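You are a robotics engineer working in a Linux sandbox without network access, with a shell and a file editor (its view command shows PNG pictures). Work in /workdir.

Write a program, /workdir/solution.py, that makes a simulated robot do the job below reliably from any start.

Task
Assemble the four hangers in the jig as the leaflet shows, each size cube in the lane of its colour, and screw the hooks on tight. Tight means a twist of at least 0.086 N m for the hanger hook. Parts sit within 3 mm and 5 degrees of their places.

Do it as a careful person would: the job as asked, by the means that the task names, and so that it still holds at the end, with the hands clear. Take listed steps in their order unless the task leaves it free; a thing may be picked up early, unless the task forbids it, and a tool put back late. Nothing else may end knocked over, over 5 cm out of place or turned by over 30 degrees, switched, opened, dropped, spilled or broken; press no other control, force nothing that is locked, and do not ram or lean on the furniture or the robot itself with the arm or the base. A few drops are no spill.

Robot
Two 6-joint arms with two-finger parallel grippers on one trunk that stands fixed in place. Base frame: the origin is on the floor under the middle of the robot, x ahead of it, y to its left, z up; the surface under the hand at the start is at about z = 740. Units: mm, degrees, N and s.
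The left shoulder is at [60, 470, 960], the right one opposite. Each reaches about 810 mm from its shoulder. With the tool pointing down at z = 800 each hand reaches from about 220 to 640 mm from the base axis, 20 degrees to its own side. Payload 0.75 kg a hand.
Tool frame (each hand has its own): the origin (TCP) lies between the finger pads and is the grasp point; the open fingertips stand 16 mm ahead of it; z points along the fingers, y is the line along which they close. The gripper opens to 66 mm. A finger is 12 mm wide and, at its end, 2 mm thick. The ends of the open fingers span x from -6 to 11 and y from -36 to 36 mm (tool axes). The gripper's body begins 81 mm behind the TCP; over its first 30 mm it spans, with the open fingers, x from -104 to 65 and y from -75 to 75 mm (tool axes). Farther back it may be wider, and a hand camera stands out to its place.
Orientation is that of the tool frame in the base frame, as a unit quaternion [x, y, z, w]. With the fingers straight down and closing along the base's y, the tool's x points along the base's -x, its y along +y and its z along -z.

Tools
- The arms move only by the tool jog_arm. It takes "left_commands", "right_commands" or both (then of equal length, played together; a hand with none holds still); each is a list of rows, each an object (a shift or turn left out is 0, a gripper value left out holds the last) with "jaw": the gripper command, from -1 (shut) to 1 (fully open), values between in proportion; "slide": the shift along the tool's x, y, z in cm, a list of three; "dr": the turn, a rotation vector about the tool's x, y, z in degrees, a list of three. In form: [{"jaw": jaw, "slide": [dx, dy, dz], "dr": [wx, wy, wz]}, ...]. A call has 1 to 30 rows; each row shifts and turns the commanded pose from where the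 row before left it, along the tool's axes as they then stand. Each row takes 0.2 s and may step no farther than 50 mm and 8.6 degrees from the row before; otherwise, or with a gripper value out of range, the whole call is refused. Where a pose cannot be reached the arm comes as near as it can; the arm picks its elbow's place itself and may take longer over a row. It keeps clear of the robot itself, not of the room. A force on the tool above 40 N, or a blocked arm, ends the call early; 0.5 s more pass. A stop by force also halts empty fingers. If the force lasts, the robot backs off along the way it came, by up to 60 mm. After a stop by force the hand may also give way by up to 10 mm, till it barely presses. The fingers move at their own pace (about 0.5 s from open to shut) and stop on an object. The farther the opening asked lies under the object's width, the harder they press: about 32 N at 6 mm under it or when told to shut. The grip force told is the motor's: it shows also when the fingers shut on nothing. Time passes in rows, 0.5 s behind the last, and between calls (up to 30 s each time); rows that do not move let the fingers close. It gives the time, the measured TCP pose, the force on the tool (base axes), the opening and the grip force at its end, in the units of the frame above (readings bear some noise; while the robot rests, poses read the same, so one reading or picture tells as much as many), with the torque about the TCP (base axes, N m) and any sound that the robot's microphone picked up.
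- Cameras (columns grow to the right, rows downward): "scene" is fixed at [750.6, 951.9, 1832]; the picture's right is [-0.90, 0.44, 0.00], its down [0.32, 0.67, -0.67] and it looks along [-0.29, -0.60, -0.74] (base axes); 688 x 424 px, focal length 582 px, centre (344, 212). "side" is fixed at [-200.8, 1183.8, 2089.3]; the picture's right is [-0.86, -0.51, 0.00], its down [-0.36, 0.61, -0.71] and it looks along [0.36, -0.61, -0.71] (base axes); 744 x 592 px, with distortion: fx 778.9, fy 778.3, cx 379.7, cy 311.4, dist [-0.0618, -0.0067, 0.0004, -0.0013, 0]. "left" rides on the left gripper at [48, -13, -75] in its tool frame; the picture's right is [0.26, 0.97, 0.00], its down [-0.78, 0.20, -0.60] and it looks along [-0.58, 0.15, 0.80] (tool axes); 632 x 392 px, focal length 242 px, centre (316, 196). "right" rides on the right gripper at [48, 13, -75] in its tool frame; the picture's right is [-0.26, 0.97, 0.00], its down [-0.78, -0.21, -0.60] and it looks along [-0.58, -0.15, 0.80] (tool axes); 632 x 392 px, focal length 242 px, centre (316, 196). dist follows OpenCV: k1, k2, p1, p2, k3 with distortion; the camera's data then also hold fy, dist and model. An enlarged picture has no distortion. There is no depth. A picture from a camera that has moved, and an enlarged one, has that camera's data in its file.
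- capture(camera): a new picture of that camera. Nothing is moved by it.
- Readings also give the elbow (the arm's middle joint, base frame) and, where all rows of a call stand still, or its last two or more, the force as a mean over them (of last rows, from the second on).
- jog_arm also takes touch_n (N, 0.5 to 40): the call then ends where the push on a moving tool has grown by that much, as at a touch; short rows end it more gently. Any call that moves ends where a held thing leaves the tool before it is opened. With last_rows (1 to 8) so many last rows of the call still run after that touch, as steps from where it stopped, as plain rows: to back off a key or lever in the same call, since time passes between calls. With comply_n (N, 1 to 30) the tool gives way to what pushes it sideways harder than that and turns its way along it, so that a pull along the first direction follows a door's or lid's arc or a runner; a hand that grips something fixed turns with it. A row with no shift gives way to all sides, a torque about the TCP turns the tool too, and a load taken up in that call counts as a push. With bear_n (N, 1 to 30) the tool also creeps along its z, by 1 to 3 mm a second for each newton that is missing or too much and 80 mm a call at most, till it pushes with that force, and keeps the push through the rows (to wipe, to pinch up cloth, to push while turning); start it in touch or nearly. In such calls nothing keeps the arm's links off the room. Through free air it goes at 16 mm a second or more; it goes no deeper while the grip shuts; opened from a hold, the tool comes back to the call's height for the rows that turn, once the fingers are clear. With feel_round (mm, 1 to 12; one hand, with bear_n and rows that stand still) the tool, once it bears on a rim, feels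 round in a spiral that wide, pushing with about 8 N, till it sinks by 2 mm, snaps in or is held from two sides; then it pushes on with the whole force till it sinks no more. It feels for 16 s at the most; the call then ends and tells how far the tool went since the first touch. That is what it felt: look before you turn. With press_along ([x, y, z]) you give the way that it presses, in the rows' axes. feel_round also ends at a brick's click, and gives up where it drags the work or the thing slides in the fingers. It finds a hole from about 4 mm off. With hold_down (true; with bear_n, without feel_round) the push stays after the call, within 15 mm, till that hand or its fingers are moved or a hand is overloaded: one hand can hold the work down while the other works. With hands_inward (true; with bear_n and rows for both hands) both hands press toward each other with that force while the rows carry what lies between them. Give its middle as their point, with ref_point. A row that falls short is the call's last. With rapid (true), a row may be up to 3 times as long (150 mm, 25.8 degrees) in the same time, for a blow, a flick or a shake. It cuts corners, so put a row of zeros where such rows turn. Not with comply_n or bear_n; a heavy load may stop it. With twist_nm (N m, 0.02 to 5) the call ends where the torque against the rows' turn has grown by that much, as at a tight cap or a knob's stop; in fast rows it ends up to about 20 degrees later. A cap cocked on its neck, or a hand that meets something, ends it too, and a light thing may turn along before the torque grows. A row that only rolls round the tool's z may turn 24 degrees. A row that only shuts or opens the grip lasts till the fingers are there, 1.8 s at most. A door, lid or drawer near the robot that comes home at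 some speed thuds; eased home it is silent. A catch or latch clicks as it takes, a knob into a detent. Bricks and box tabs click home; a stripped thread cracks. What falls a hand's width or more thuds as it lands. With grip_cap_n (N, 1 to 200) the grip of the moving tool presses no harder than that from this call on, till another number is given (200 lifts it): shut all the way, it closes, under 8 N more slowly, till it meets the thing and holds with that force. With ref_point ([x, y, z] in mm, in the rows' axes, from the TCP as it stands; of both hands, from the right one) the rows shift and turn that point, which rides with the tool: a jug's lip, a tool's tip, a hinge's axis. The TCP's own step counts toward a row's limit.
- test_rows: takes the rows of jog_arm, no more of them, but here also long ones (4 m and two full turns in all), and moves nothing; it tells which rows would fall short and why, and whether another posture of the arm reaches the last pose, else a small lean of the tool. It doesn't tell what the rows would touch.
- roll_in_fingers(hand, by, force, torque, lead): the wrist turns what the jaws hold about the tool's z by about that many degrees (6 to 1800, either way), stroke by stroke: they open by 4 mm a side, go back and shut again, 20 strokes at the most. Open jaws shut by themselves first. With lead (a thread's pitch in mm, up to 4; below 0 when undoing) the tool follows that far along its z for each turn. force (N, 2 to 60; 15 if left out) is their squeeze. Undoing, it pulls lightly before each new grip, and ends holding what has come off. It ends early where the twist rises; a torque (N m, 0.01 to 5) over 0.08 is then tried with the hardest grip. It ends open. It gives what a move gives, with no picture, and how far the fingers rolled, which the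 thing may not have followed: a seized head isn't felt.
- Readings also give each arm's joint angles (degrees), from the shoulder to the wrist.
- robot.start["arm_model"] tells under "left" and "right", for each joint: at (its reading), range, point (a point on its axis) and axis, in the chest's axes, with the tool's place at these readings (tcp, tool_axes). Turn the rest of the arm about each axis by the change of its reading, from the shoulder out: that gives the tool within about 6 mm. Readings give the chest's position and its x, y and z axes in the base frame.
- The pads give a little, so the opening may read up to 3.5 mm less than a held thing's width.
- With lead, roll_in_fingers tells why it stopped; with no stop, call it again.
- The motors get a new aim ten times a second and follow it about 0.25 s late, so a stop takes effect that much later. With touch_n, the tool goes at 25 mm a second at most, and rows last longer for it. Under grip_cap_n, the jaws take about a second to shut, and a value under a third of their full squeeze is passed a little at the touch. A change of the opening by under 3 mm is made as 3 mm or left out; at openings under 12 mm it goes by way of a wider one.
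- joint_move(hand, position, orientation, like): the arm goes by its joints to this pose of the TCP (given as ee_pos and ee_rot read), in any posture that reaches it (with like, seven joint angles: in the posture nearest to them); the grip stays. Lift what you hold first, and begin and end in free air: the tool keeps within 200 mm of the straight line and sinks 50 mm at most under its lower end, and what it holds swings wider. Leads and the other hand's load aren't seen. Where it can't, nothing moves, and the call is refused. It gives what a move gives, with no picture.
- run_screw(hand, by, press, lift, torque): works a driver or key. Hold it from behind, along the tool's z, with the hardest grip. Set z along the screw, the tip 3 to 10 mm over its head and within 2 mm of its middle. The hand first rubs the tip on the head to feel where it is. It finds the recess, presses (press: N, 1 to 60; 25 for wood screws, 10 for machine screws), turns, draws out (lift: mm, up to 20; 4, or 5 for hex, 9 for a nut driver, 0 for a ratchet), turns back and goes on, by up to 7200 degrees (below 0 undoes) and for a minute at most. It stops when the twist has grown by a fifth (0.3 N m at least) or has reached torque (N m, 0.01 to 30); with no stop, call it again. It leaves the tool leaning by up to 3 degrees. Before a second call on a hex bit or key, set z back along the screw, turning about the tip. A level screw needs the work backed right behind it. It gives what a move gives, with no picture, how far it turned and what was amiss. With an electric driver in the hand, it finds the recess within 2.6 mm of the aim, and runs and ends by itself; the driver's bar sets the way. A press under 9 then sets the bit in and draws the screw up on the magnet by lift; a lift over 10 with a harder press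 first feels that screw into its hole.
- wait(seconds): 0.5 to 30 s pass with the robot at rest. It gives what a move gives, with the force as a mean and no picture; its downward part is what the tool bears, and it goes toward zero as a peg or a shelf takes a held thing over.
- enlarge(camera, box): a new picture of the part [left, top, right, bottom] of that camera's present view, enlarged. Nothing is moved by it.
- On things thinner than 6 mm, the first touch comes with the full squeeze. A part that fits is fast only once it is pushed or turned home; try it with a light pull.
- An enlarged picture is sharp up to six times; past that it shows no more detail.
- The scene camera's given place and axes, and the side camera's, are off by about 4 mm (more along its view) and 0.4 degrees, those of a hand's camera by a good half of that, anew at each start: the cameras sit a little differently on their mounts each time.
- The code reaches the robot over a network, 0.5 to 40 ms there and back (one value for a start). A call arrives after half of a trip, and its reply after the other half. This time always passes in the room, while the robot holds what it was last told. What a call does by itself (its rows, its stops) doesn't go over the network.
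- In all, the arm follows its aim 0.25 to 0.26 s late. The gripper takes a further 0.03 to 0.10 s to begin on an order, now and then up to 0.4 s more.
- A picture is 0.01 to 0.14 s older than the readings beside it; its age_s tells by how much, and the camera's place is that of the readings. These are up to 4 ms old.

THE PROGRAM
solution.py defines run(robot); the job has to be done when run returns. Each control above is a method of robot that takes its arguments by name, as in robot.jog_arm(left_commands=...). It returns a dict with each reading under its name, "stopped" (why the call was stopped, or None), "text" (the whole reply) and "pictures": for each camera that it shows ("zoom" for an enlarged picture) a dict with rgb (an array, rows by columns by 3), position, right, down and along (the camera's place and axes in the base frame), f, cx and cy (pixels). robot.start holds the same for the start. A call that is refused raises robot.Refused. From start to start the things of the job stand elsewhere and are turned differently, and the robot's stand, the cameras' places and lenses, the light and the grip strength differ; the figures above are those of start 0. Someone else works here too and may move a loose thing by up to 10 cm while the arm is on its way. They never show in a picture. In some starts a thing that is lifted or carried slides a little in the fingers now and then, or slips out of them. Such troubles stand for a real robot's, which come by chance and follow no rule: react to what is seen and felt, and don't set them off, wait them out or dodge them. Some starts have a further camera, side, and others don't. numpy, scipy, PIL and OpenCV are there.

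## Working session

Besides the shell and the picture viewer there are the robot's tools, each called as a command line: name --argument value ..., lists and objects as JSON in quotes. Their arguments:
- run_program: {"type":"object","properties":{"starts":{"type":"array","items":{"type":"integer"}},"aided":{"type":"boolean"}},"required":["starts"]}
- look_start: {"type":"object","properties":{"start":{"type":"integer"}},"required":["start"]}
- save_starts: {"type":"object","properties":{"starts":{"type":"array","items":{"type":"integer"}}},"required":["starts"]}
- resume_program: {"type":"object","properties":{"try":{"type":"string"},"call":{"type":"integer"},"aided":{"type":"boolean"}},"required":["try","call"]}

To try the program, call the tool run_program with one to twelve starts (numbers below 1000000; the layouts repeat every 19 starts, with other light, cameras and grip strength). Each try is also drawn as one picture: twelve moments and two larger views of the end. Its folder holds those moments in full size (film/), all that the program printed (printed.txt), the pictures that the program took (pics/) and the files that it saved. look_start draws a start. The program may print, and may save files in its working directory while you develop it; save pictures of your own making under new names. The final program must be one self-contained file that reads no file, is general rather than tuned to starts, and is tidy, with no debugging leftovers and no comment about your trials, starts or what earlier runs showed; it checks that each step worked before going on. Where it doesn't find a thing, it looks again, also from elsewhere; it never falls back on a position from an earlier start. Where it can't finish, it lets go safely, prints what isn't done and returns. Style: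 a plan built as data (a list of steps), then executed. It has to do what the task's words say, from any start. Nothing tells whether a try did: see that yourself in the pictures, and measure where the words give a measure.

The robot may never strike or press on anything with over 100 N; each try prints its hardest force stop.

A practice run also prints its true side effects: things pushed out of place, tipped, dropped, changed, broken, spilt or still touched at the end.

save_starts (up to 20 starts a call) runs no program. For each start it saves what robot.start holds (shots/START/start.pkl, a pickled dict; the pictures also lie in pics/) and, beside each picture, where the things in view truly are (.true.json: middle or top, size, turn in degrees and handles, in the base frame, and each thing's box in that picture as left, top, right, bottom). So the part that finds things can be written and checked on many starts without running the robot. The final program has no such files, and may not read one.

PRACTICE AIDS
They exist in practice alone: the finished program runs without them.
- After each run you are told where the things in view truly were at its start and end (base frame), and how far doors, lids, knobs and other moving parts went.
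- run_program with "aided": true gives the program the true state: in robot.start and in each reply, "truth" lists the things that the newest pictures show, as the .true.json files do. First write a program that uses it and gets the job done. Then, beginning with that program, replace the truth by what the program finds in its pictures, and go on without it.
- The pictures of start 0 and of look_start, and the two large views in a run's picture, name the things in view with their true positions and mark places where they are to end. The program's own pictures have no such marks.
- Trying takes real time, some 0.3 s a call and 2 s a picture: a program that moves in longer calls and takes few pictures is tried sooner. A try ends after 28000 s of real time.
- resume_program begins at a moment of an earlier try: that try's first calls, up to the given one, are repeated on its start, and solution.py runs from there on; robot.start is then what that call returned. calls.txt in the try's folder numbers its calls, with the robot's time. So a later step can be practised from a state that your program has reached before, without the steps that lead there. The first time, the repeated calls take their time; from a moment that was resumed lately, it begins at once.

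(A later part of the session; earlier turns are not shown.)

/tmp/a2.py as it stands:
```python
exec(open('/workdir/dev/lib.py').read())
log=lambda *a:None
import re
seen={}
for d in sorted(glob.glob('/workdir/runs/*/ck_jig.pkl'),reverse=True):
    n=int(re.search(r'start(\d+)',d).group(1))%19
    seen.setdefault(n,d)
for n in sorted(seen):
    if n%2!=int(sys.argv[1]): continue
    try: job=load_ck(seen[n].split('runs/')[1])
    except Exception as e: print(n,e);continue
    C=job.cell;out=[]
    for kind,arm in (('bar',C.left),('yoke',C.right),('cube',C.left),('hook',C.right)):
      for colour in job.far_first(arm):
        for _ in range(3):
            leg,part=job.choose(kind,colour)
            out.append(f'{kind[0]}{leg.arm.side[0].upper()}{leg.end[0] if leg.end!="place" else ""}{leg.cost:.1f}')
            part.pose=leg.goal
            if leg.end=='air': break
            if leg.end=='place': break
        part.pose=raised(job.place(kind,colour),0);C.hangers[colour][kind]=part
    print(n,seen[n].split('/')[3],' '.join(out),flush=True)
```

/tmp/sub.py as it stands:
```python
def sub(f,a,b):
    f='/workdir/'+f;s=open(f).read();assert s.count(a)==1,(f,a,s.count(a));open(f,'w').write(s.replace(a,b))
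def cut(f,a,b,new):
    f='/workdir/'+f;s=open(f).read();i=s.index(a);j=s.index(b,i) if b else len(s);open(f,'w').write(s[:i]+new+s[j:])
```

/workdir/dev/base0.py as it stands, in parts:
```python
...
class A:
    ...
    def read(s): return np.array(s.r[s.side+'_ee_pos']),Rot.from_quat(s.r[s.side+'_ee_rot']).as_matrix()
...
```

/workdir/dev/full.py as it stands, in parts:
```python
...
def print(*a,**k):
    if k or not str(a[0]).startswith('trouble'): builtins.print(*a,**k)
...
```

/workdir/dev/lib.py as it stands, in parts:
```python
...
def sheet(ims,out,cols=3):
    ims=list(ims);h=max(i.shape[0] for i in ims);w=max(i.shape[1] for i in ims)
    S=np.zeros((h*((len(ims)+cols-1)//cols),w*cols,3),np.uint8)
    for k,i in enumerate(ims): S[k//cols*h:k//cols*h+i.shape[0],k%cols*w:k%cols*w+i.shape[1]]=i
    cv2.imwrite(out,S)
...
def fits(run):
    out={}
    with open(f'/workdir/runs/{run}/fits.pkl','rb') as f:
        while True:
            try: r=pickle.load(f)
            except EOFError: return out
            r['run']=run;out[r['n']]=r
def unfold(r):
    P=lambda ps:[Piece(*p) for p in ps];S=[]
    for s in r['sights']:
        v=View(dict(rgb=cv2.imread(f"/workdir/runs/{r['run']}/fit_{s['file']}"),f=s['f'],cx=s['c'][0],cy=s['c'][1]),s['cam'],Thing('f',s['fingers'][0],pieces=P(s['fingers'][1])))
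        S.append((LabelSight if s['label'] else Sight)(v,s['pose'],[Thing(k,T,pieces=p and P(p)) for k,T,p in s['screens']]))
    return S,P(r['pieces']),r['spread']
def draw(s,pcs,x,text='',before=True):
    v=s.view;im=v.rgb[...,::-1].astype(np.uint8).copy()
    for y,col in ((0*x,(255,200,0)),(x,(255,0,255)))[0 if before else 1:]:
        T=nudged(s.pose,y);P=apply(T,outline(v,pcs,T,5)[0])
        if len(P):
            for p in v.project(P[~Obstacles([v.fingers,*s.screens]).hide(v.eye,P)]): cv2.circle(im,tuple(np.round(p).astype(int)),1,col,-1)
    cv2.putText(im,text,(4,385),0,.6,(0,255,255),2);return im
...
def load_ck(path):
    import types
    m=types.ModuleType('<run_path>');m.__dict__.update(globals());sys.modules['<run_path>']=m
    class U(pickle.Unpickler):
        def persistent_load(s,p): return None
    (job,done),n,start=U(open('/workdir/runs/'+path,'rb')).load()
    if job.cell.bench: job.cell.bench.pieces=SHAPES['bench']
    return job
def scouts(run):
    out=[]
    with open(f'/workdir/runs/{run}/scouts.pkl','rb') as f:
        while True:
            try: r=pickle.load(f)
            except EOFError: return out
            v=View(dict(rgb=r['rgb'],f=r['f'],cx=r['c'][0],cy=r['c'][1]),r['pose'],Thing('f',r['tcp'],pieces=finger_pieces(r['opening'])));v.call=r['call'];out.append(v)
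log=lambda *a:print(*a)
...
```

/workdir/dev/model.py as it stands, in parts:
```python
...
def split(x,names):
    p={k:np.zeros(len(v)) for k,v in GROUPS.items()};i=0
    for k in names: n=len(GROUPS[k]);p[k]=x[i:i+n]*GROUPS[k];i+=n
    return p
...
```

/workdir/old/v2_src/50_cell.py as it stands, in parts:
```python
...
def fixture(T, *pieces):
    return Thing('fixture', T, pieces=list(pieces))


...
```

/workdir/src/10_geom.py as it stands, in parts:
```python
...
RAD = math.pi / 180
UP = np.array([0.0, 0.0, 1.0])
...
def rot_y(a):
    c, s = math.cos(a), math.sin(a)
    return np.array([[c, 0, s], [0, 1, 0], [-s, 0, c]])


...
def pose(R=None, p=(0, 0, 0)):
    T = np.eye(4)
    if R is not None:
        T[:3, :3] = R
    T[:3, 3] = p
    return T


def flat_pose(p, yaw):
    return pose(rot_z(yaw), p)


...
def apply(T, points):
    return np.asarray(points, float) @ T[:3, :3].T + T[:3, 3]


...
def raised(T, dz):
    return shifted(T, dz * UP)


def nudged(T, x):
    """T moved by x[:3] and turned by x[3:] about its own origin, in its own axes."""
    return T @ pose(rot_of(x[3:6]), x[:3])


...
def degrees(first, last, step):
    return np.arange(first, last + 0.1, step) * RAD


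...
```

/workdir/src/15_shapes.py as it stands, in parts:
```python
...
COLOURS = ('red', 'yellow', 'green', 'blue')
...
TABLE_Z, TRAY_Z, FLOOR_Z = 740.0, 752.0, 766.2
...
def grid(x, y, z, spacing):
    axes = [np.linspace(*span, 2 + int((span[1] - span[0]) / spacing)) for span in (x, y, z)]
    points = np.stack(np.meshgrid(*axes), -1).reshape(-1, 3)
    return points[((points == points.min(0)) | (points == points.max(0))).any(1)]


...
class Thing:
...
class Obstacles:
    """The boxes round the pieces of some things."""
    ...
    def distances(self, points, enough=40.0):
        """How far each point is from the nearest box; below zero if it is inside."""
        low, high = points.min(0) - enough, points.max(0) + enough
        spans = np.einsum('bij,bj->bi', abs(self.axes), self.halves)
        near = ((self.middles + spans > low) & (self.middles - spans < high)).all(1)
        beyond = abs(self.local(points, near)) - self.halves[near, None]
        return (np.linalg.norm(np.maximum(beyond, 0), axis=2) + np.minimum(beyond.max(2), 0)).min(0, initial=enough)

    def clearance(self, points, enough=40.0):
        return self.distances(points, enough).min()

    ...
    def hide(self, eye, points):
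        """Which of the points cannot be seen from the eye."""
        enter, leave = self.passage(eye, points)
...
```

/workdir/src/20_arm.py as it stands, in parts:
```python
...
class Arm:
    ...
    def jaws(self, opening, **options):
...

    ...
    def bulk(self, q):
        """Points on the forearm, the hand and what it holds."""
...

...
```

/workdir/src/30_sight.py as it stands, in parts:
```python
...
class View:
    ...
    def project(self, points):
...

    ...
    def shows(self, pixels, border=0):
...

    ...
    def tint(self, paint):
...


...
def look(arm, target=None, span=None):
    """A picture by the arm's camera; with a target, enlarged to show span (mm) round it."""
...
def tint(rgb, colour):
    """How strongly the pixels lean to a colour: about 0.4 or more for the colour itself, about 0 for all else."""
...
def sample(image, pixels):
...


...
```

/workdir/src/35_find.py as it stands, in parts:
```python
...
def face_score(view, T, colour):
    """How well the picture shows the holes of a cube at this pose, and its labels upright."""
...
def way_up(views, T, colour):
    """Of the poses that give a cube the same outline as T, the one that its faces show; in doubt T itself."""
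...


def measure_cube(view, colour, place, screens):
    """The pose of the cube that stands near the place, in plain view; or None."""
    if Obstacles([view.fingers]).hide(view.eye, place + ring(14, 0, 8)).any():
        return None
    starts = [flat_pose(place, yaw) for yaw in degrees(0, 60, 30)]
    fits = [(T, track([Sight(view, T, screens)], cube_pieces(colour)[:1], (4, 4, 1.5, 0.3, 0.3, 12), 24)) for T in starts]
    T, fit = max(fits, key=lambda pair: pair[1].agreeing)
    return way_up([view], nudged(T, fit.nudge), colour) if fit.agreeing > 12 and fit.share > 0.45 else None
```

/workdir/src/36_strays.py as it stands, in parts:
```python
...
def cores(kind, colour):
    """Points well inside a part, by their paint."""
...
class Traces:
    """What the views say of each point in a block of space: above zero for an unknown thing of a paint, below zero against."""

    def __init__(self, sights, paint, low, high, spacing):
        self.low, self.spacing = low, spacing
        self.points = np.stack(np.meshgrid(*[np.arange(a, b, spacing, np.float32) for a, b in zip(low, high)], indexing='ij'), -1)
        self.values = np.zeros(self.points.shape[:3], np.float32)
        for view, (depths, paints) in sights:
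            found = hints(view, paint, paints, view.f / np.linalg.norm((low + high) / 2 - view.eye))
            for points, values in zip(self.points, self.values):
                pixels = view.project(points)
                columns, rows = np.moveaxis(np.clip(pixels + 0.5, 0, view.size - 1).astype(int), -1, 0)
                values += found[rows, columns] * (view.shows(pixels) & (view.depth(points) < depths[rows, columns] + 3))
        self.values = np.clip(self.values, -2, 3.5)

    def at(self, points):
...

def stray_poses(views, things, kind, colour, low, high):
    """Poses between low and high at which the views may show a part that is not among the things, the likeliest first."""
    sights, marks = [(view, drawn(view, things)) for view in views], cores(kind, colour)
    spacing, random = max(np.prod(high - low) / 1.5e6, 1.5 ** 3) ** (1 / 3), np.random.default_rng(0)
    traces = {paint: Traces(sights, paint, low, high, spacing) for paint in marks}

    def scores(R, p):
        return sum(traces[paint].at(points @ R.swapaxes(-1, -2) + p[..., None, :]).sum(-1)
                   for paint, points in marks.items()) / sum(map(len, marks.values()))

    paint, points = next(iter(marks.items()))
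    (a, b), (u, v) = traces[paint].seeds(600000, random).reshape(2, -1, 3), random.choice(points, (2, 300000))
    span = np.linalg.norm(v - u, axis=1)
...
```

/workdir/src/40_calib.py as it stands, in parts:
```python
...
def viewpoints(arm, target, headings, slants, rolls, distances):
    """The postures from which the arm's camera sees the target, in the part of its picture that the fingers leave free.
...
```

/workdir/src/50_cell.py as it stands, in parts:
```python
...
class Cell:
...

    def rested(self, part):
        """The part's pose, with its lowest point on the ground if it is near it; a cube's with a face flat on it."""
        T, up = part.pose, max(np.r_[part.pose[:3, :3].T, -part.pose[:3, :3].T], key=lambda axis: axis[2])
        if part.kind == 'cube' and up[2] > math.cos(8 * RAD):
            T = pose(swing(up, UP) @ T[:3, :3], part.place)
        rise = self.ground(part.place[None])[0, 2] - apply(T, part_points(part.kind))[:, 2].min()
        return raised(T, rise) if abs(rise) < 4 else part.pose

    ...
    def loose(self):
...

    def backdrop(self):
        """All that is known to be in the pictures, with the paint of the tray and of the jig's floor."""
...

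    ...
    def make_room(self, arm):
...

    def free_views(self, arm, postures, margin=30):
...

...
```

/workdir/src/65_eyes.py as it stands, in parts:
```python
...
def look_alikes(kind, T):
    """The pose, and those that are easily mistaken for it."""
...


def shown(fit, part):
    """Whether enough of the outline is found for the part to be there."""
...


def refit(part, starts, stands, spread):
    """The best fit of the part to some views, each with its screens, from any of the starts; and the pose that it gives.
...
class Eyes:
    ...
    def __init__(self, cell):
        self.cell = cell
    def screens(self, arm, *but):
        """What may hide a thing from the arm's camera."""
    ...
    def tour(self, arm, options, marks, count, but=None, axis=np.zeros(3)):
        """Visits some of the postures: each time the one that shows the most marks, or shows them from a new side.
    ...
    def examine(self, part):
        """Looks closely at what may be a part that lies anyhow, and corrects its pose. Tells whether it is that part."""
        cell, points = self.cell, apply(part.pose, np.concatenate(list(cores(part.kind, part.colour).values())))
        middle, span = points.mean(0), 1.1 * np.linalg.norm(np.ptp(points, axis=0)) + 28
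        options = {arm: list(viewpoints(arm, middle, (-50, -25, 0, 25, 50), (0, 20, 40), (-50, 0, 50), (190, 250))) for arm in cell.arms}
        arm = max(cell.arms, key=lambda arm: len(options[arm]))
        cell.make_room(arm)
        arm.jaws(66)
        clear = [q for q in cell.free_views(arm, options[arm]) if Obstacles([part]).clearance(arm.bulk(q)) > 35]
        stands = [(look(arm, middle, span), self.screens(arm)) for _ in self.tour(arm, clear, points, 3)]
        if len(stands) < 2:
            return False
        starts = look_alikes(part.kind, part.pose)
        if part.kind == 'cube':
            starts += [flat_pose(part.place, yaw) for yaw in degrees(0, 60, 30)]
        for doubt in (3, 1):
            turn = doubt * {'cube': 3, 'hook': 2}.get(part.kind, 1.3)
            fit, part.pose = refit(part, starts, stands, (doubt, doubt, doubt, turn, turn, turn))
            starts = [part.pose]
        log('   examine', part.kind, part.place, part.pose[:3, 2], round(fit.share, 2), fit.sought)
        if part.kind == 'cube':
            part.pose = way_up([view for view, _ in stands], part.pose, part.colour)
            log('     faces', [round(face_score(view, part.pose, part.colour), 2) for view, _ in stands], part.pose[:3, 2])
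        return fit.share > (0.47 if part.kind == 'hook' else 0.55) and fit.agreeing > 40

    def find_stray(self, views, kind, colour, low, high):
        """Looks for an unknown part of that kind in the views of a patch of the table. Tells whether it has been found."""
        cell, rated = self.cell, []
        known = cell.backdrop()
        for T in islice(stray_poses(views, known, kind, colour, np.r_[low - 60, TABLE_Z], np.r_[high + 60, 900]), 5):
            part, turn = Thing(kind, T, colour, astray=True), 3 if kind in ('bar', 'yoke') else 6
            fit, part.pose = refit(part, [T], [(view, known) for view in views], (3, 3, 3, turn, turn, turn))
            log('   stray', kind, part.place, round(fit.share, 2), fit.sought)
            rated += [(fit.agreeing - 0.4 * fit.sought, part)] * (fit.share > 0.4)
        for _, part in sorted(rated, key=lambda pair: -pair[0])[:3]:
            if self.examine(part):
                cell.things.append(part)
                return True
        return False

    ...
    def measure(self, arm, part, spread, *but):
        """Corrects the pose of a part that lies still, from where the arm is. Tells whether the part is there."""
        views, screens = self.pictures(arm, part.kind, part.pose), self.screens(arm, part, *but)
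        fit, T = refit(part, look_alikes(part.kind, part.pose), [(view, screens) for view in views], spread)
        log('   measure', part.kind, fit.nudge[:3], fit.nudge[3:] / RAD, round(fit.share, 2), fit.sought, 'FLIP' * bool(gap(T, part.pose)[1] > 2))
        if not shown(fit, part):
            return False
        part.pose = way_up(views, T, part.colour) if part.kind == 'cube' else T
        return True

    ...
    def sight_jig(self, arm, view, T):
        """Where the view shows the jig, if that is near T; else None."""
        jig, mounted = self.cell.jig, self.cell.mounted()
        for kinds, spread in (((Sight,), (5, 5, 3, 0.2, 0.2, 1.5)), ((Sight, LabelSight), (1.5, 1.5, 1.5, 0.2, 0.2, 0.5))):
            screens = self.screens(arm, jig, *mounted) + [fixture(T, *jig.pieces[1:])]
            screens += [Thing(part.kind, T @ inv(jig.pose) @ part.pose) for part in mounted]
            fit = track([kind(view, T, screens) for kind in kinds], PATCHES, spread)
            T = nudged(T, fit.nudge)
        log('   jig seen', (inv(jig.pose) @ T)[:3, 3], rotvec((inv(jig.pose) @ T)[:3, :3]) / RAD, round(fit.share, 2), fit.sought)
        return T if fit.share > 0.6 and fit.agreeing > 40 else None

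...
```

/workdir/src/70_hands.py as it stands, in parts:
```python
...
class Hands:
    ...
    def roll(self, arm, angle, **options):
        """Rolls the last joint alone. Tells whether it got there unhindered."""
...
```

```bash
cd /workdir; sed -i 's/    seen.setdefault(n,d)/    if "054_start402" not in d: seen.setdefault(n,d)/' /tmp/a2.py; time python3 /tmp/a2.py 1 2>&1 | tail -12;  awk '$2>=30 && $2<=62' runs/054_start402/log.txt | cut -c1-170 | grep -v tour | head -30
```

```text
    to_go, targets = station(goals, 'place')
                     ~~~~~~~^^^^^^^^^^^^^^^^
  File "/workdir/src/60_plan.py", line 183, in station
    found = [grip_cost(arm, grip, poses * (grip.fine or end in ('ground', 'air')), headroom, how.hover, room, starts[arm, grip][1])
             ~~~~~~~~~^^^^^^^^^^^^^^^^^^^^^^^^^^^^^^^^^^^^^^^^^^^^^^^^^^^^^^^^^^^^^^^^^^^^^^^^^^^^^^^^^^^^^^^^^^^^^^^^^^^^^^^^^^^^^
  File "/workdir/src/60_plan.py", line 132, in grip_cost
    if like is not None and costs[-1] < math.inf and any(arm.joints(P @ A @ grip.pose, arm.range) is None for A in SHIFTS[grip.stem]):
                                                     ~~~^^^^^^^^^^^^^^^^^^^^^^^^^^^^^^^^^^^^^^^^^^^^^^^^^^^^^^^^^^^^^^^^^^^^^^^^^^^^^
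  File "/workdir/src/60_plan.py", line 132, in <genexpr>
    if like is not None and costs[-1] < math.inf and any(arm.joints(P @ A @ grip.pose, arm.range) is None for A in SHIFTS[grip.stem]):
                                                                                       ^^^^^^^^^
AttributeError: 'Arm' object has no attribute 'range'
   89   38 f32 misfits [1.  0.4 2.3 1.1 1.6 0.8 1.2 1.  1.6 0.6 0.8 0.8 1.2 1.  1.2 1.3]
  100   43 f33    spot bar [495.   276.96 752.  ] 0.75 241
  100   43 f34    spot bar [440.59 279.02 752.04] 0.53 197
  100   43 f35    spot bar [550.57 277.35 751.85] 0.81 242
  100   43 f36    spot bar [606.09 276.27 751.51] 0.62 240
  100   43 f38    spot bar [444.   279.96 752.  ] 0.53 196
  105   45 f39    spot bar [440.59 279.02 752.04] 0.62 304
  112   49 f42    spot cube red [307.81 450.16 748.  ] 287.1594567904249 [-0. -0.  1.]
  112   50 f45    spot cube yellow [292.84 284.87 748.  ] 330.6814013142139 [-0.05 -1.    0.  ]
  112   51 f48    spot cube blue [288.23 394.79 748.  ] 252.22844191314653 [-0.99  0.12  0.  ]
real	2m11.317s
user	2m11.284s
sys	0m0.092s
```

```bash
cd /workdir; cat > /tmp/a3.py <<'E'
exec(open('/workdir/dev/lib.py').read())
rows=[]
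for d in sorted(glob.glob('/workdir/runs/054_*'))+sorted(glob.glob('/workdir/runs/049_*')):
    run=d.split('/')[-1]
    try: F=fits(run)
    except Exception: continue
    for n,r in F.items():
        if len(r['pieces'])==1 and r['pieces'][0][2] in COLOURS and r['share']>.36:
            try: S,pcs,_=unfold(r)
            except Exception: continue
            col=pcs[0].paint;vals=[]
            for s in S:
                T=nudged(s.pose,r['nudge']);c=pcs[0].corners
                P=apply(T,(c.mean(0)+np.random.default_rng(0).uniform(0,1,(200,3))*0+np.concatenate([c.mean(0)+k*(c-c.mean(0)) for k in (.3,.55,.8)]+[ (c+np.roll(c,j,0))/2*.8+.2*c.mean(0) for j in (1,2,4)])[np.arange(200)%48]-c.mean(0)))
                px=s.view.project(P);ok=s.view.shows(px,1)&~Obstacles([s.view.fingers]).hide(s.view.eye,P)
                if ok.sum()>20: vals.append(np.percentile(sample(s.view.tint(col),px[ok]),70))
            if vals: rows.append((max(vals),min(vals),run,n,r['who'],col,round(r['share'],2),r['call']))
rows.sort()
for r in rows[:70]: print(np.round(r[:2],2),*r[2:])
print(len(rows),np.percentile([r[0] for r in rows],[5,10,25,50]))
E
python3 /tmp/a3.py
```

```text
[0. 0.] 049_start200 627 refit red 0.46 1394
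[0. 0.] 049_start200 628 refit red 0.57 1394
[0. 0.] 049_start204 417 refit yellow 0.43 850
[0. 0.] 049_start204 419 refit yellow 0.53 850
[0. 0.] 049_start204 420 refit yellow 0.68 850
[0. 0.] 049_start204 427 refit yellow 0.57 853
[0. 0.] 049_start204 428 refit yellow 0.46 853
[0. 0.] 049_start206 436 refit green 0.69 904
[0. 0.] 049_start206 437 refit green 0.72 904
[0. 0.] 049_start206 438 refit green 0.71 904
[0. 0.] 049_start206 440 refit green 0.37 904
[0. 0.] 049_start214 387 refit green 0.38 828
[0. 0.] 049_start214 388 refit green 0.4 828
[0. 0.] 054_start402 43 measure_cube yellow 0.55 50
[0. 0.] 054_start402 418 refit yellow 0.59 742
[0. 0.] 054_start402 434 refit yellow 0.44 780
[0. 0.] 054_start402 445 refit yellow 0.43 806
[0. 0.] 054_start402 456 refit yellow 0.44 832
[0. 0.] 054_start406 448 refit green 0.41 877
[0. 0.] 054_start406 458 refit green 0.36 881
[0. 0.] 054_start406 459 refit green 0.5 881
[0. 0.] 054_start406 460 refit green 0.58 881
[0. 0.] 054_start407 471 refit green 0.63 884
[0. 0.] 054_start407 472 refit green 0.63 884
[0. 0.] 054_start407 473 refit green 0.61 884
[0. 0.] 054_start402 427 refit yellow 0.44 762
[0. 0.] 054_start408 406 refit yellow 0.5 817
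[0. 0.] 054_start408 405 refit yellow 0.48 817
[0. 0.] 054_start408 407 refit yellow 0.56 817
[0. 0.] 049_start206 435 refit green 0.46 904
[0. 0.] 054_start400 553 refit yellow 0.5 998
[0. 0.] 054_start402 417 refit yellow 0.62 740
[0. 0.] 054_start406 511 refit yellow 0.58 994
[0. 0.] 054_start400 554 refit yellow 0.47 998
[0. 0.] 054_start406 512 refit yellow 0.57 994
[0. 0.] 049_start211 418 refit green 0.6 947
[0. 0.] 049_start211 419 refit green 0.59 947
[0. 0.] 049_start202 474 refit yellow 0.57 1199
[0. 0.] 054_start406 443 refit green 0.42 877
[0. 0.] 049_start211 420 refit green 0.56 947
[0. 0.] 054_start406 445 refit green 0.74 877
[0. 0.] 049_start211 557 refit blue 0.7 1242
[0.01 0.01] 049_start211 558 refit blue 0.69 1242
[0.01 0.01] 054_start406 510 refit yellow 0.62 994
[0.01 0.01] 054_start406 446 refit green 0.74 877
[0.01 0.01] 049_start202 473 refit yellow 0.6 1199
[0.01 0.01] 054_start404 323 refit blue 0.36 674
[0.01 0.01] 054_start400 555 refit yellow 0.44 998
[0.01 0.01] 049_start202 517 refit red 0.56 1316
[0.01 0.01] 054_start406 444 refit green 0.76 877
[0.01 0.01] 049_start204 421 refit yellow 0.71 850
[0.01 0.01] 049_start206 505 refit red 0.5 1120
[0.02 0.02] 054_start402 461 refit yellow 0.44 844
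[0.02 0.02] 054_start402 428 refit yellow 0.45 766
[0.02 0.02] 054_start402 439 refit yellow 0.45 792
[0.02 0.02] 049_start215 479 refit red 0.44 1101
[0.03 0.03] 054_start402 450 refit yellow 0.44 818
[0.03 0.03] 049_start200 629 refit red 0.41 1394
[0.03 0.03] 049_start202 475 refit yellow 0.5 1199
[0.04 0.04] 054_start402 462 refit yellow 0.44 846
[0.04 0.04] 054_start402 451 refit yellow 0.43 820
[0.04 0.04] 054_start402 440 refit yellow 0.44 794
[0.04 0.04] 049_start202 516 refit red 0.57 1316
[0.04 0.04] 054_start402 429 refit yellow 0.43 768
[0.05 0.05] 049_start202 515 refit red 0.57 1316
[0.05 0.05] 049_start202 514 refit red 0.36 1316
[0.05 0.05] 049_start203 507 refit yellow 0.67 1301
[0.06 0.06] 049_start211 556 refit blue 0.7 1242
[0.06 0.06] 054_start402 593 refit red 0.38 1146
[0.11 0.11] 054_start409 464 refit yellow 0.48 971
1584 [0.18 0.25 0.32 0.38]
```

```bash
cd /workdir; sed -i "s/            col=pcs\[0\].paint;vals=\[\]/            col=pcs[0].paint;vals=[]\n            if S[0].pose[2,3]>800: continue/" /tmp/a3.py; sed -i 's/rows\[:70\]/rows[:45]/' /tmp/a3.py; python3 /tmp/a3.py
```

```text
[0. 0.] 054_start402 43 measure_cube yellow 0.55 50
[0. 0.] 054_start402 418 refit yellow 0.59 742
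[0. 0.] 054_start402 434 refit yellow 0.44 780
[0. 0.] 054_start402 445 refit yellow 0.43 806
[0. 0.] 054_start402 456 refit yellow 0.44 832
[0. 0.] 054_start402 427 refit yellow 0.44 762
[0. 0.] 054_start402 417 refit yellow 0.62 740
[0.02 0.02] 054_start402 461 refit yellow 0.44 844
[0.02 0.02] 054_start402 428 refit yellow 0.45 766
[0.02 0.02] 054_start402 439 refit yellow 0.45 792
[0.03 0.03] 054_start402 450 refit yellow 0.44 818
[0.04 0.04] 054_start402 462 refit yellow 0.44 846
[0.04 0.04] 054_start402 451 refit yellow 0.43 820
[0.04 0.04] 054_start402 440 refit yellow 0.44 794
[0.04 0.04] 054_start402 429 refit yellow 0.43 768
[0.14 0.09] 054_start402 237 refit yellow 0.58 478
[0.17 0.17] 049_start202 273 refit yellow 0.68 524
[0.18 0.18] 049_start204 316 refit green 0.67 562
[0.18 0.18] 049_start204 289 refit yellow 0.65 511
[0.21 0.21] 049_start211 248 refit green 0.76 475
[0.21 0.21] 049_start200 351 refit blue 0.58 651
[0.21 0.21] 054_start409 287 refit yellow 0.77 547
[0.22 0.22] 049_start200 383 refit yellow 0.75 710
[0.22 0.22] 054_start403 310 refit blue 0.64 572
[0.22 0.22] 049_start204 277 refit yellow 0.71 488
[0.22 0.22] 054_start409 255 refit blue 0.6 487
[0.22 0.22] 049_start203 292 refit yellow 0.74 573
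[0.22 0.22] 049_start215 306 refit yellow 0.71 544
[0.23 0.23] 054_start406 298 refit green 0.73 556
[0.23 0.06] 054_start407 261 refit yellow 0.45 454
[0.23 0.17] 054_start407 260 refit blue 0.5 454
[0.25 0.25] 049_start215 272 refit green 0.82 500
[0.25 0.25] 049_start206 333 refit yellow 0.68 617
[0.26 0.26] 049_start206 306 refit green 0.62 562
[0.26 0.26] 049_start216 289 refit yellow 0.69 552
[0.27 0.27] 049_start200 350 refit blue 0.71 649
[0.27 0.27] 054_start403 309 refit blue 0.74 570
[0.28 0.28] 049_start216 300 refit yellow 0.78 572
[0.28 0.28] 054_start409 254 refit blue 0.77 485
[0.28 0.28] 054_start401 418 refit yellow 0.74 825
[0.28 0.28] 049_start202 272 refit yellow 0.82 522
[0.29 0.29] 049_start203 291 refit yellow 0.83 571
[0.29 0.29] 049_start202 262 refit yellow 0.81 500
[0.3 0.3] 054_start405 308 refit yellow 0.74 599
[0.3 0.3] 054_start400 371 refit green 0.84 584
512 [0.22 0.31 0.38 0.4 ]
```

```bash
cd /workdir; sed -i "s/if S\[0\].pose\[2,3\]>800: continue/if S[0].pose[2,3]<800 or tuple(r['spread'])!=(1.5,1.5,.7,.3,.3,6): continue/" /tmp/a3.py; python3 /tmp/a3.py | head; cat > /tmp/e.py <<'E'
exec(open('/tmp/sub.py').read())
sub('src/35_find.py','''def measure_cube(view''','''def coloured(views, T, colour):
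    """Whether a cube at this pose has that colour, and not just a rim of it, in any of the views."""
    points = apply(T, grid((-5, 5), (-5, 5), (-5, 5), 3))
    return any(np.percentile(sample(view.tint(colour), view.project(points)), 75) > 0.1 for view in views)


def measure_cube(view''')
sub('src/35_find.py','''    return way_up([view], nudged(T, fit.nudge), colour) if fit.agreeing > 12 and fit.share > 0.45 else None
''','''    T = nudged(T, fit.nudge)
    return way_up([view], T, colour) if fit.agreeing > 12 and fit.share > 0.45 and coloured([view], T, colour) else None
''')
sub('src/65_eyes.py','''        if not shown(fit, part):
            return False
''','''        if not shown(fit, part) or part.colour and not coloured(views, T, part.colour):
            return False
''')
# nothing lies in the ground
sub('src/36_strays.py','''    def __init__(self, sights, paint, low, high, spacing):''','''    def __init__(self, sights, floors, paint, low, high, spacing):''')
sub('src/36_strays.py','''        self.values = np.clip(self.values, -2, 3.5)
''','''        for points, values in zip(self.points, self.values):
            values[:] = np.where(floors.distances(points.reshape(-1, 3)).reshape(values.shape) < -2.5, -5, np.clip(values, -2, 3.5))
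''')
sub('src/36_strays.py','''def stray_poses(views, things, kind, colour, low, high):''','''def stray_poses(views, things, floors, kind, colour, low, high):''')
sub('src/36_strays.py','''Traces(sights, paint, low''','''Traces(sights, floors, paint, low''')
sub('src/50_cell.py','''    def rested(self, part):''','''    def floors(self):
        return Obstacles([fixture(self.bench.pose, *self.bench.pieces[:2]), fixture(self.jig.pose, self.jig.pieces[0])])

    def rested(self, part):''')
sub('src/65_eyes.py','''stray_poses(views, known, kind, colour, np.r_[low - 60, TABLE_Z], np.r_[high + 60, 900])''','''stray_poses(views, known, cell.floors(), kind, colour, np.r_[low - 60, TABLE_Z - 4], np.r_[high + 60, 900])''')
cut('src/65_eyes.py','''        cell, points = self.cell, apply(part.pose, np.concatenate''','''    def find_stray''','''        cell, inner = self.cell, np.concatenate(list(cores(part.kind, part.colour).values()))
        points = apply(part.pose, inner)
        middle, span = points.mean(0), 1.1 * np.linalg.norm(np.ptp(points, axis=0)) + 28
        options = {arm: list(viewpoints(arm, middle, (-50, -25, 0, 25, 50), (0, 20, 40), (-50, 0, 50), (190, 250))) for arm in cell.arms}
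        arm = max(cell.arms, key=lambda arm: len(options[arm]))
        cell.make_room(arm)
        arm.jaws(66)
        clear = [q for q in cell.free_views(arm, options[arm]) if Obstacles([part]).clearance(arm.bulk(q)) > 35]
        stands = [(look(arm, middle, span), self.screens(arm)) for _ in self.tour(arm, clear, points, 3)]
        starts = look_alikes(part.kind, part.pose)
        if part.kind == 'cube':
            starts += [flat_pose(part.place, yaw) for yaw in degrees(0, 60, 30)]
        if part.kind == 'bar':
            starts += [raised(part.pose, 0) @ pose(p=6 * UP) @ pose(rot_y(roll)) @ pose(p=-6 * UP) for roll in degrees(15, 345, 15)]
        for doubt in (3, 1):
            starts = [T for T in starts if cell.floors().clearance(apply(T, inner)) > -2 - doubt]
            if len(stands) < 2 or not starts:
                return False
            turn = doubt * {'cube': 3, 'hook': 2}.get(part.kind, 1.3)
            fit, part.pose = refit(part, starts, stands, (doubt, doubt, doubt, turn, turn, turn))
            starts = [part.pose]
        log('   examine', part.kind, part.place, part.pose[:3, 2], round(fit.share, 2), fit.sought)
        if part.kind == 'cube':
            views = [view for view, _ in stands]
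            part.pose = way_up(views, part.pose, part.colour)
            log('     faces', [round(face_score(view, part.pose, part.colour), 2) for view in views], part.pose[:3, 2])
            if not coloured(views, part.pose, part.colour) or max(face_score(view, part.pose, part.colour) for view in views) < 0.55:
                return False
        return fit.share > (0.47 if part.kind == 'hook' else 0.55) and fit.agreeing > 40

''')
sub('src/65_eyes.py','raised(part.pose, 0) @ pose(p=6','part.pose @ pose(p=6')
E
python3 /tmp/e.py
cat > /tmp/a4.py <<'E'
exec(open('/workdir/dev/lib.py').read())
job=load_ck('054_start400/ck_bar_red_t1.pkl');C=job.cell
V=[v for v in scouts('054_start400') if 246<v.call<262]
bar=[p for p in C.loose() if p.astray][0];C.things.remove(bar)
near=bar.place;low,high=near[:2]-130,near[:2]+130
known=C.backdrop();t=time.time()
for T in islice(stray_poses(V,known,C.floors(),'bar','',np.r_[low-60,TABLE_Z-4],np.r_[high+60,900]),5):
    part=Thing('bar',T);fit,P=refit(part,[T],[(v,known) for v in V],(3,3,3,3,3,3));print(P[:3,3],P[:3,2],fit.share,fit.sought,fit.agreeing-.4*fit.sought)
print(time.time()-t)
F=fits('054_start400');r=F[165];S,pcs,sp=unfold(r)
stands=[(s.view,s.screens) for s in S]
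inner=np.concatenate(list(cores('bar','').values()))
for roll in degrees(0,345,15):
    T=bar.pose@pose(p=6*UP)@pose(rot_y(roll))@pose(p=-6*UP)
    if C.floors().clearance(apply(T,inner))>-5:
        fit,P=refit(bar,[T],stands,(3,3,3,3.9,3.9,3.9));print(round(roll/RAD),P[:3,3],P[:3,2],round(fit.share,2),fit.sought,round(fit.agreeing-.4*fit.sought))
print(time.time()-t)
E
python3 /tmp/a4.py
```

```text
[0.27 0.27] 049_start202 426 refit green 0.6 1067
[0.28 0.28] 049_start200 477 refit blue 0.68 960
[0.28 0.28] 049_start200 458 refit blue 0.75 919
[0.29 0.29] 049_start202 388 refit green 0.8 985
[0.31 0.31] 049_start203 411 refit blue 0.69 998
[0.32 0.32] 049_start203 360 refit blue 0.7 766
[0.33 0.33] 049_start203 430 refit blue 0.67 1037
[0.33 0.33] 049_start203 386 refit blue 0.74 810
[0.33 0.33] 049_start202 407 refit green 0.68 1024
[0.35 0.35] 049_start211 413 refit green 0.67 924
     guess 2.38 [386.56 285.5  760.03] [-0.69 -0.01  0.72]
[387.41 286.91 757.16] [-0.83 -0.01  0.56] 0.5408622124638454 715 100.7164819116494
     guess 2.34 [387.41 286.91 757.13] [-0.66  0.03  0.75]
[386.85 288.36 757.14] [-0.77 -0.    0.63] 0.5366139130792899 704 96.17619480782002
     guess 2.33 [386.18 287.04 753.88] [-0.02 -0.    1.  ]
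[384.01 285.26 752.52] [-0.  0.  1.] 0.7430618068617739 693 237.74183215520935
     guess 2.28 [383.99 288.   757.39] [-0.15  0.02  0.99]
[384.   285.27 752.55] [-0.  0.  1.] 0.7455981922274064 690 238.4627526369104
     guess 2.28 [381.23 286.19 758.63] [ 0.13 -0.01  0.99]
[383.95 285.21 752.58] [-0.  0.  1.] 0.740584837623294 691 235.34412279769612
5.363532543182373
90 [377.99 291.52 758.07] [0.99 0.01 0.1 ] 0.52 635 77
105 [378.08 290.25 757.72] [0.99 0.01 0.16] 0.52 642 77
120 [378.1  290.27 757.67] [0.99 0.01 0.17] 0.53 625 79
135 [379.84 286.44 756.6 ] [0.87 0.   0.49] 0.42 630 10
150 [383.22 284.96 751.94] [ 0.28 -0.    0.96] 0.48 576 47
165 [384.29 285.07 752.41] [ 0. -0.  1.] 0.74 560 190
180 [384.29 285.18 752.42] [ 0. -0.  1.] 0.73 560 187
195 [386.8  286.49 751.48] [-0.27 -0.    0.96] 0.56 563 92
210 [387.   286.27 751.44] [-0.3  -0.    0.95] 0.56 563 92
225 [387.56 286.83 756.99] [-0.8 -0.   0.6] 0.45 598 32
240 [390.01 284.01 757.4 ] [-0.98 -0.    0.22] 0.58 611 111
255 [390.04 290.9  757.52] [-0.98 -0.    0.19] 0.59 615 115
270 [389.87 298.7  759.43] [-0.99 -0.01 -0.12] 0.54 630 89
8.019707202911377
```

```bash
cd /workdir; grep -n "SHORT\|TROUBLE\|STUCK\|NOT THERE" runs/054_start40[03-9]/log.txt | grep -v "no grip takes the bar" | cut -c1-190; awk '$2>=185 && $2<=235' runs/054_start407/log.txt | cut -c1-170 | grep -v tour | head -50
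```

```text
runs/054_start400/log.txt:85:  288  196 f125    STUCK
runs/054_start400/log.txt:106:  345  242 f147 TROUBLE the left arm was stopped: stopped in row 8 (left hand): the held thing left the tool; the commanded pose is now the measured one
runs/054_start400/log.txt:132:  387  267 f166 TROUBLE freeing the bar slipped out of the fingers
runs/054_start403/log.txt:95:  308  209 f133    SHORT [ 14.59   2.96 -11.74]
runs/054_start403/log.txt:103:  320  221 f144 TROUBLE the bar is not to be seen over the jig
runs/054_start403/log.txt:154:  483  336 f201    STUCK
runs/054_start403/log.txt:167:  512  360 f216    STUCK
runs/054_start403/log.txt:470: 1595 1129 f624 TROUBLE the hook lies another way round
runs/054_start405/log.txt:75:  272  172 f106    STUCK
runs/054_start405/log.txt:109:  363  247 f142    STUCK
runs/054_start405/log.txt:142:  467  321 f178    STUCK
runs/054_start405/log.txt:211:  680  506 f262    SHORT [ 0.69 -0.56  3.4 ]
runs/054_start405/log.txt:328: 1122  800 f387 TROUBLE the cube is not to be seen under its hook
runs/054_start406/log.txt:54:  186  121 f91 TROUBLE the left arm was stopped: stopped in row 7 (left hand): the held thing left the tool; the commanded pose is now the measured one
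runs/054_start406/log.txt:79:  232  146 f112 TROUBLE freeing the bar slipped out of the fingers
runs/054_start406/log.txt:176:  544  388 f217 TROUBLE the right arm was stopped: stopped in row 16 (right hand): the held thing left the tool; the commanded pose is now the measured one
runs/054_start406/log.txt:200:  585  413 f233 TROUBLE freeing the yoke slipped out of the fingers
runs/054_start406/log.txt:431: 1450 1004 f530 TROUBLE the hook lies another way round
runs/054_start407/log.txt:93:  296  209 f142    SHORT [ 14.03   1.36 -11.81]
runs/054_start407/log.txt:101:  308  221 f153 TROUBLE the bar is not to be seen over the jig
runs/054_start407/log.txt:160:  490  352 f216 TROUBLE the yoke has slid in the fingers
runs/054_start407/log.txt:195:  590  441 f257    NOT THERE
runs/054_start408/log.txt:109:  352  260 f160    STUCK
runs/054_start408/log.txt:178:  570  442 f243    SHORT [ 0.75 -0.37  4.4 ]
runs/054_start408/log.txt:182:  578  448 f247    SHORT [ 0.49 -0.77  4.87]
runs/054_start409/log.txt:88:  284  198 f125    STUCK
runs/054_start409/log.txt:122:  374  277 f160    STUCK
  270  188 f132    jig seen [-0.42 -0.72  0.02] [ 0.02 -0.03 -0.03] 0.88 98
  270  190 f133    watch [ 0.82 -1.22 -1.15] [-0.19 -0.45 -0.03] 0.74 558
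  282  197 f135    jig seen [ 0.08 -0.6  -0.08] [-0.02 -0.06  0.  ] 0.88 92
  292  202 f137    jig seen [-0.11 -0.66  0.13] [-0.04  0.05 -0.07] 0.84 87
  292  204 f138    watch [0.11 2.11 1.88] [ 0.61 -0.66 -0.22] 0.79 469
  292  204 f138    half 17.214791439638297 19.73132478975419
  294  205 f138    down 9.5 [ 2.51  1.96 13.99] [-1.8  3.9  5.6]
  295  206 f138    down 5.0 [ 4.07  3.29 11.09] [-2.2  6.   7.3]
  296  209 f142    hold bar [ -8.69   2.26 -23.09] [1.55 7.06 0.22] 0.67 0.77 356 4.2 SLID
  296  209 f142    SHORT [ 14.03   1.36 -11.81]
  296  211 f147    hold bar [ -8.13   2.03 -21.84] [1.45 6.72 0.13] 0.68 0.77 387 4.2 SLID
  303  215 f149    jig seen [-0.    0.2   0.22] [-0.04  0.05 -0.07] 0.82 87
  308  219 f151    jig seen [-0.04  0.26  0.78] [-0.01  0.1   0.18] 0.82 96
  308  221 f152    watch [ 1.19 -3.16  2.69] [-1.52 -0.65 -0.84] 0.28 656
  308  221 f153    watch [10.98  1.96  0.6 ] [ 4.34 -7.26 -5.31] 0.31 789
  308  221 f153 TROUBLE the bar is not to be seen over the jig
  314  226 f158    hold bar [ 2.05 -1.23  1.01] [-0.47 -0.91 -0.7 ] 0.79 0.8 753 3.8 
  320  229 f162    hold bar [ 1.68 -1.44  0.33] [-0.63 -0.69 -0.63] 0.83 0.83 680 3.8 
  323  231 f162    down 9.4 [-0.53  0.63  9.65] [ 0.2 -0.1 -0.2]
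  324  232 f162    down 0.6 [-0.63  0.03  1.5 ] [-0.1 -0.3  0.6]
  325  233 f162    down -3 [ 0.58 -0.42 -0.12] [-0.7  1.3  8.1]
```

```bash
cd /workdir; for r in runs/054_start40*; do echo $r; grep -h " bar [a-z]*: \| half \|watch\|STUCK" $r/log.txt | awk '/ bar [a-z]*: /{printf "\n %s tilt %s: ", $5, $(NF-2)} /watch/{w=$0; sub(/.*watch/,"",w); sub(/\] \[.*/,"]",w); printf "%s ", w} / half /{printf "H(%.1f %.1f) ", $5,$6} /STUCK/{printf "STUCK "}' | sed 's/  */ /g' | head -6; echo; done
```

```text
runs/054_start400

 blue: tilt 30: [ 0.24 -1.63 -1.75] [-0.9 1.29 2.35] H(15.8 16.0) 
 green: tilt 23: [ 0.41 -0.6 0.26] [ 0.26 -0.52 0.25] H(14.8 15.7) 
 yellow: tilt 15: [-0.42 1.81 -1.13] [-1.88 -1. 3.01] H(20.8 18.8) STUCK [ 0.32 -1.37 6.04] [ 0.45 1.45 -2.43] H(13.3 11.7) 
 red: tilt 0: 
runs/054_start401

 blue: tilt 60: [-1.27 1.66 2.68] [ 0.33 -0.04 -2.81] H(10.1 12.0) 
 blue: tilt 60: [-2.36 0.59 -2.99] [ 0.89 -0.57 2.82] H(16.8 18.5) 
 blue: tilt 60: [-0.19 1.83 -3.37] 
 blue: tilt 60: [-1.25 0.5 -0.37] 
 blue: tilt 60: [0.37 2.93 1.1 ] 

runs/054_start402

 blue: tilt 45: [ 0.94 -0.51 -1.38] [-1.17 0.42 1.56] H(13.2 14.9) 
 green: tilt 30: [ 1.16 -0.66 -1.43] [-0.39 0.96 2.25] H(16.0 17.9) 
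 yellow: tilt 23: [ 0.9 -1.4 -1.74] [-0.98 1.39 1.64] H(16.7 17.3) 
 red: tilt 8: [-1.21 0.2 -0.93] [ 1.11 -0.38 3.22] H(19.3 18.4) 
runs/054_start403

 blue: tilt 45: [ 1.69 -0.55 -0.15] [-0.22 0.26 1.61] H(16.2 15.0) 
 green: tilt 30: [ 1.07 -0.84 0.19] [-0.76 0.1 0.55] H(15.4 14.6) 
 yellow: tilt 23: [-0.77 0.47 -0.11] [-1.06 -0.65 2.21] H(19.5 17.1) [-4.71 4.25 3.17] [-17.02 4.36 -0.15] 
 yellow: tilt 23: [-1.28 0.11 -1.17] [-2.76 -0.24 2.96] H(19.1 19.0) 
 red: tilt 8: [-0.35 -1.91 -0.03] [0.63 1.4 3.84] H(21.1 16.2) STUCK [ 0.43 -1.75 4.07] [ 1.32 2.26 -1.93] H(16.3 19.9) STUCK [-0.14 -1.71 4.36] [ 1.19 1.45 -2.72] H(12.5 13.9) 
runs/054_start404

 red: tilt 38: [-1.73 -1.36 3.5 ] [-0.51 0.69 -1. ] H(13.8 11.5) 
 yellow: tilt 23: [-0.12 -0.83 1.69] [-0.44 0.84 -3.29] H(11.7 11.9) 
 green: tilt 8: [-0.48 0.04 0.36] [-0.01 0.94 0.45] H(15.7 14.5) 
 blue: tilt 0: [-1.97 -0.87 -0.05] [0.02 2.04 1.69] H(16.5 17.5) 
runs/054_start405

 blue: tilt 45: [ 1.91 -1.18 -0.12] [-0.76 0.47 1.49] H(16.1 16.1) 
 green: tilt 30: [-1.45 1.25 -2.5 ] [-0.42 -1.34 4.38] H(21.8 20.2) STUCK [ 0.05 -1.43 5.62] [ 1.48 1.77 -2.39] H(13.2 11.1) 
 yellow: tilt 15: [-0.82 0.55 -1.58] [-0.02 -0.25 4.13] H(20.1 18.7) STUCK [-0.76 -1.1 5.74] [ 0.58 2.77 -4.1 ] H(13.8 11.3) 
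 red: tilt 0: [-1.08 1.02 -2.87] [ 0.98 -1.28 6. ] H(23.1 22.0) STUCK [ 0.74 -0.91 4.15] [ 1.12 1.16 -2.07] H(13.3 14.2) 
runs/054_start406

 blue: tilt 45: [ 1.34 -0.65 -0.59] [-0.96 0.49 2.26] H(15.8 16.2) 
 green: tilt 30: 
 green: tilt 52: [0.6 0.23 0.68] [ 0.1 -0.23 1.45] H(15.5 15.8) 
 yellow: tilt 23: [ 1.01 -0.97 -1.23] [-0.41 0.53 1.56] H(16.7 14.6) 
 red: tilt 15: [ 0.92 -1.31 -1.35] [-0.36 1.13 2.09] H(17.1 17.0) 
runs/054_start407

 blue: tilt 30: [2.38 0.43 1.32] [-1.12 0.79 1.21] H(13.5 16.1) 
 green: tilt 15: [ 1.11 -0.31 -0.98] [-0.53 0.53 1.96] H(16.2 14.9) 
 yellow: tilt 8: [ 0.82 -1.22 -1.15] [0.11 2.11 1.88] H(17.2 19.7) [ 1.19 -3.16 2.69] [10.98 1.96 0.6 ] 
 yellow: tilt 8: [ 1.26 -1.1 -1.09] [-0.8 1.6 2.54] H(17.6 15.6) 
 red: tilt 0: [ 0.34 -1.15 4.6 ] [ 0.28 1.76 -2.9 ] H(12.7 13.4) 
runs/054_start408

 red: tilt 45: [ 0.03 -0.2 -0.89] [-0.14 0.51 0.92] H(13.5 14.5) 
 yellow: tilt 38: [-0.97 0.21 0.06] [1.07 0.68 0.18] H(12.3 13.0) 
 green: tilt 30: [-0.62 -0.09 -0.03] [0.36 0.91 0.45] H(15.2 15.3) 
 blue: tilt 30: [-0.64 -1.21 -1.78] [1.24 2.83 2.65] H(15.9 20.8) STUCK [-1.07 0.74 4.15] [ 0.37 0.38 -3.15] H(11.9 11.3) 
runs/054_start409

 blue: tilt 38: [ 1.16 -0.22 0.46] [-0.43 -0.31 1.13] H(15.8 16.2) 
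 green: tilt 30: [ 0.81 -1.23 0.08] [-1.41 1.18 1.79] H(16.2 18.2) 
 yellow: tilt 23: [-0.84 1.31 -0.91] [-0.67 -0.34 2.92] H(20.1 19.1) STUCK [-0.18 0.07 4.18] [-0.22 1.07 -1.64] H(16.4 16.8) 
 red: tilt 8: [-1.5 1.71 -0.74] [ 0.57 -2.64 4.83] H(23.4 20.3) STUCK [ 0. -0.44 4.23] [-0.01 -0.07 -0.41] H(16.9 14.7) 
```

```bash
cd /workdir; cat > /tmp/a1.py <<'E'
exec(open('/workdir/dev/lib.py').read())
F=fits('054_start407')
ims=[]
for n in (138,139,142):
    r=F[n];S,pcs,sp=unfold(r)
    ims+=[draw(s,pcs,r['nudge'],f"{n} {r['share']:.2f}",False) for s in S]
print(len(ims))
sheet(ims[:9],'/tmp/s.png',3)
E
python3 /tmp/a1.py; sed -n 200,210p runs/054_start407/calls.txt | cut -c1-200
```

```text
10
200 288.6 s jog_arm
201 292.1 s jog_arm
202 292.2 s capture
203 292.3 s enlarge
204 292.4 s enlarge
205 293.9 s jog_arm
206 295.0 s jog_arm
207 295.9 s jog_arm
208 295.9 s enlarge
209 295.9 s capture
210 296.7 s enlarge
```

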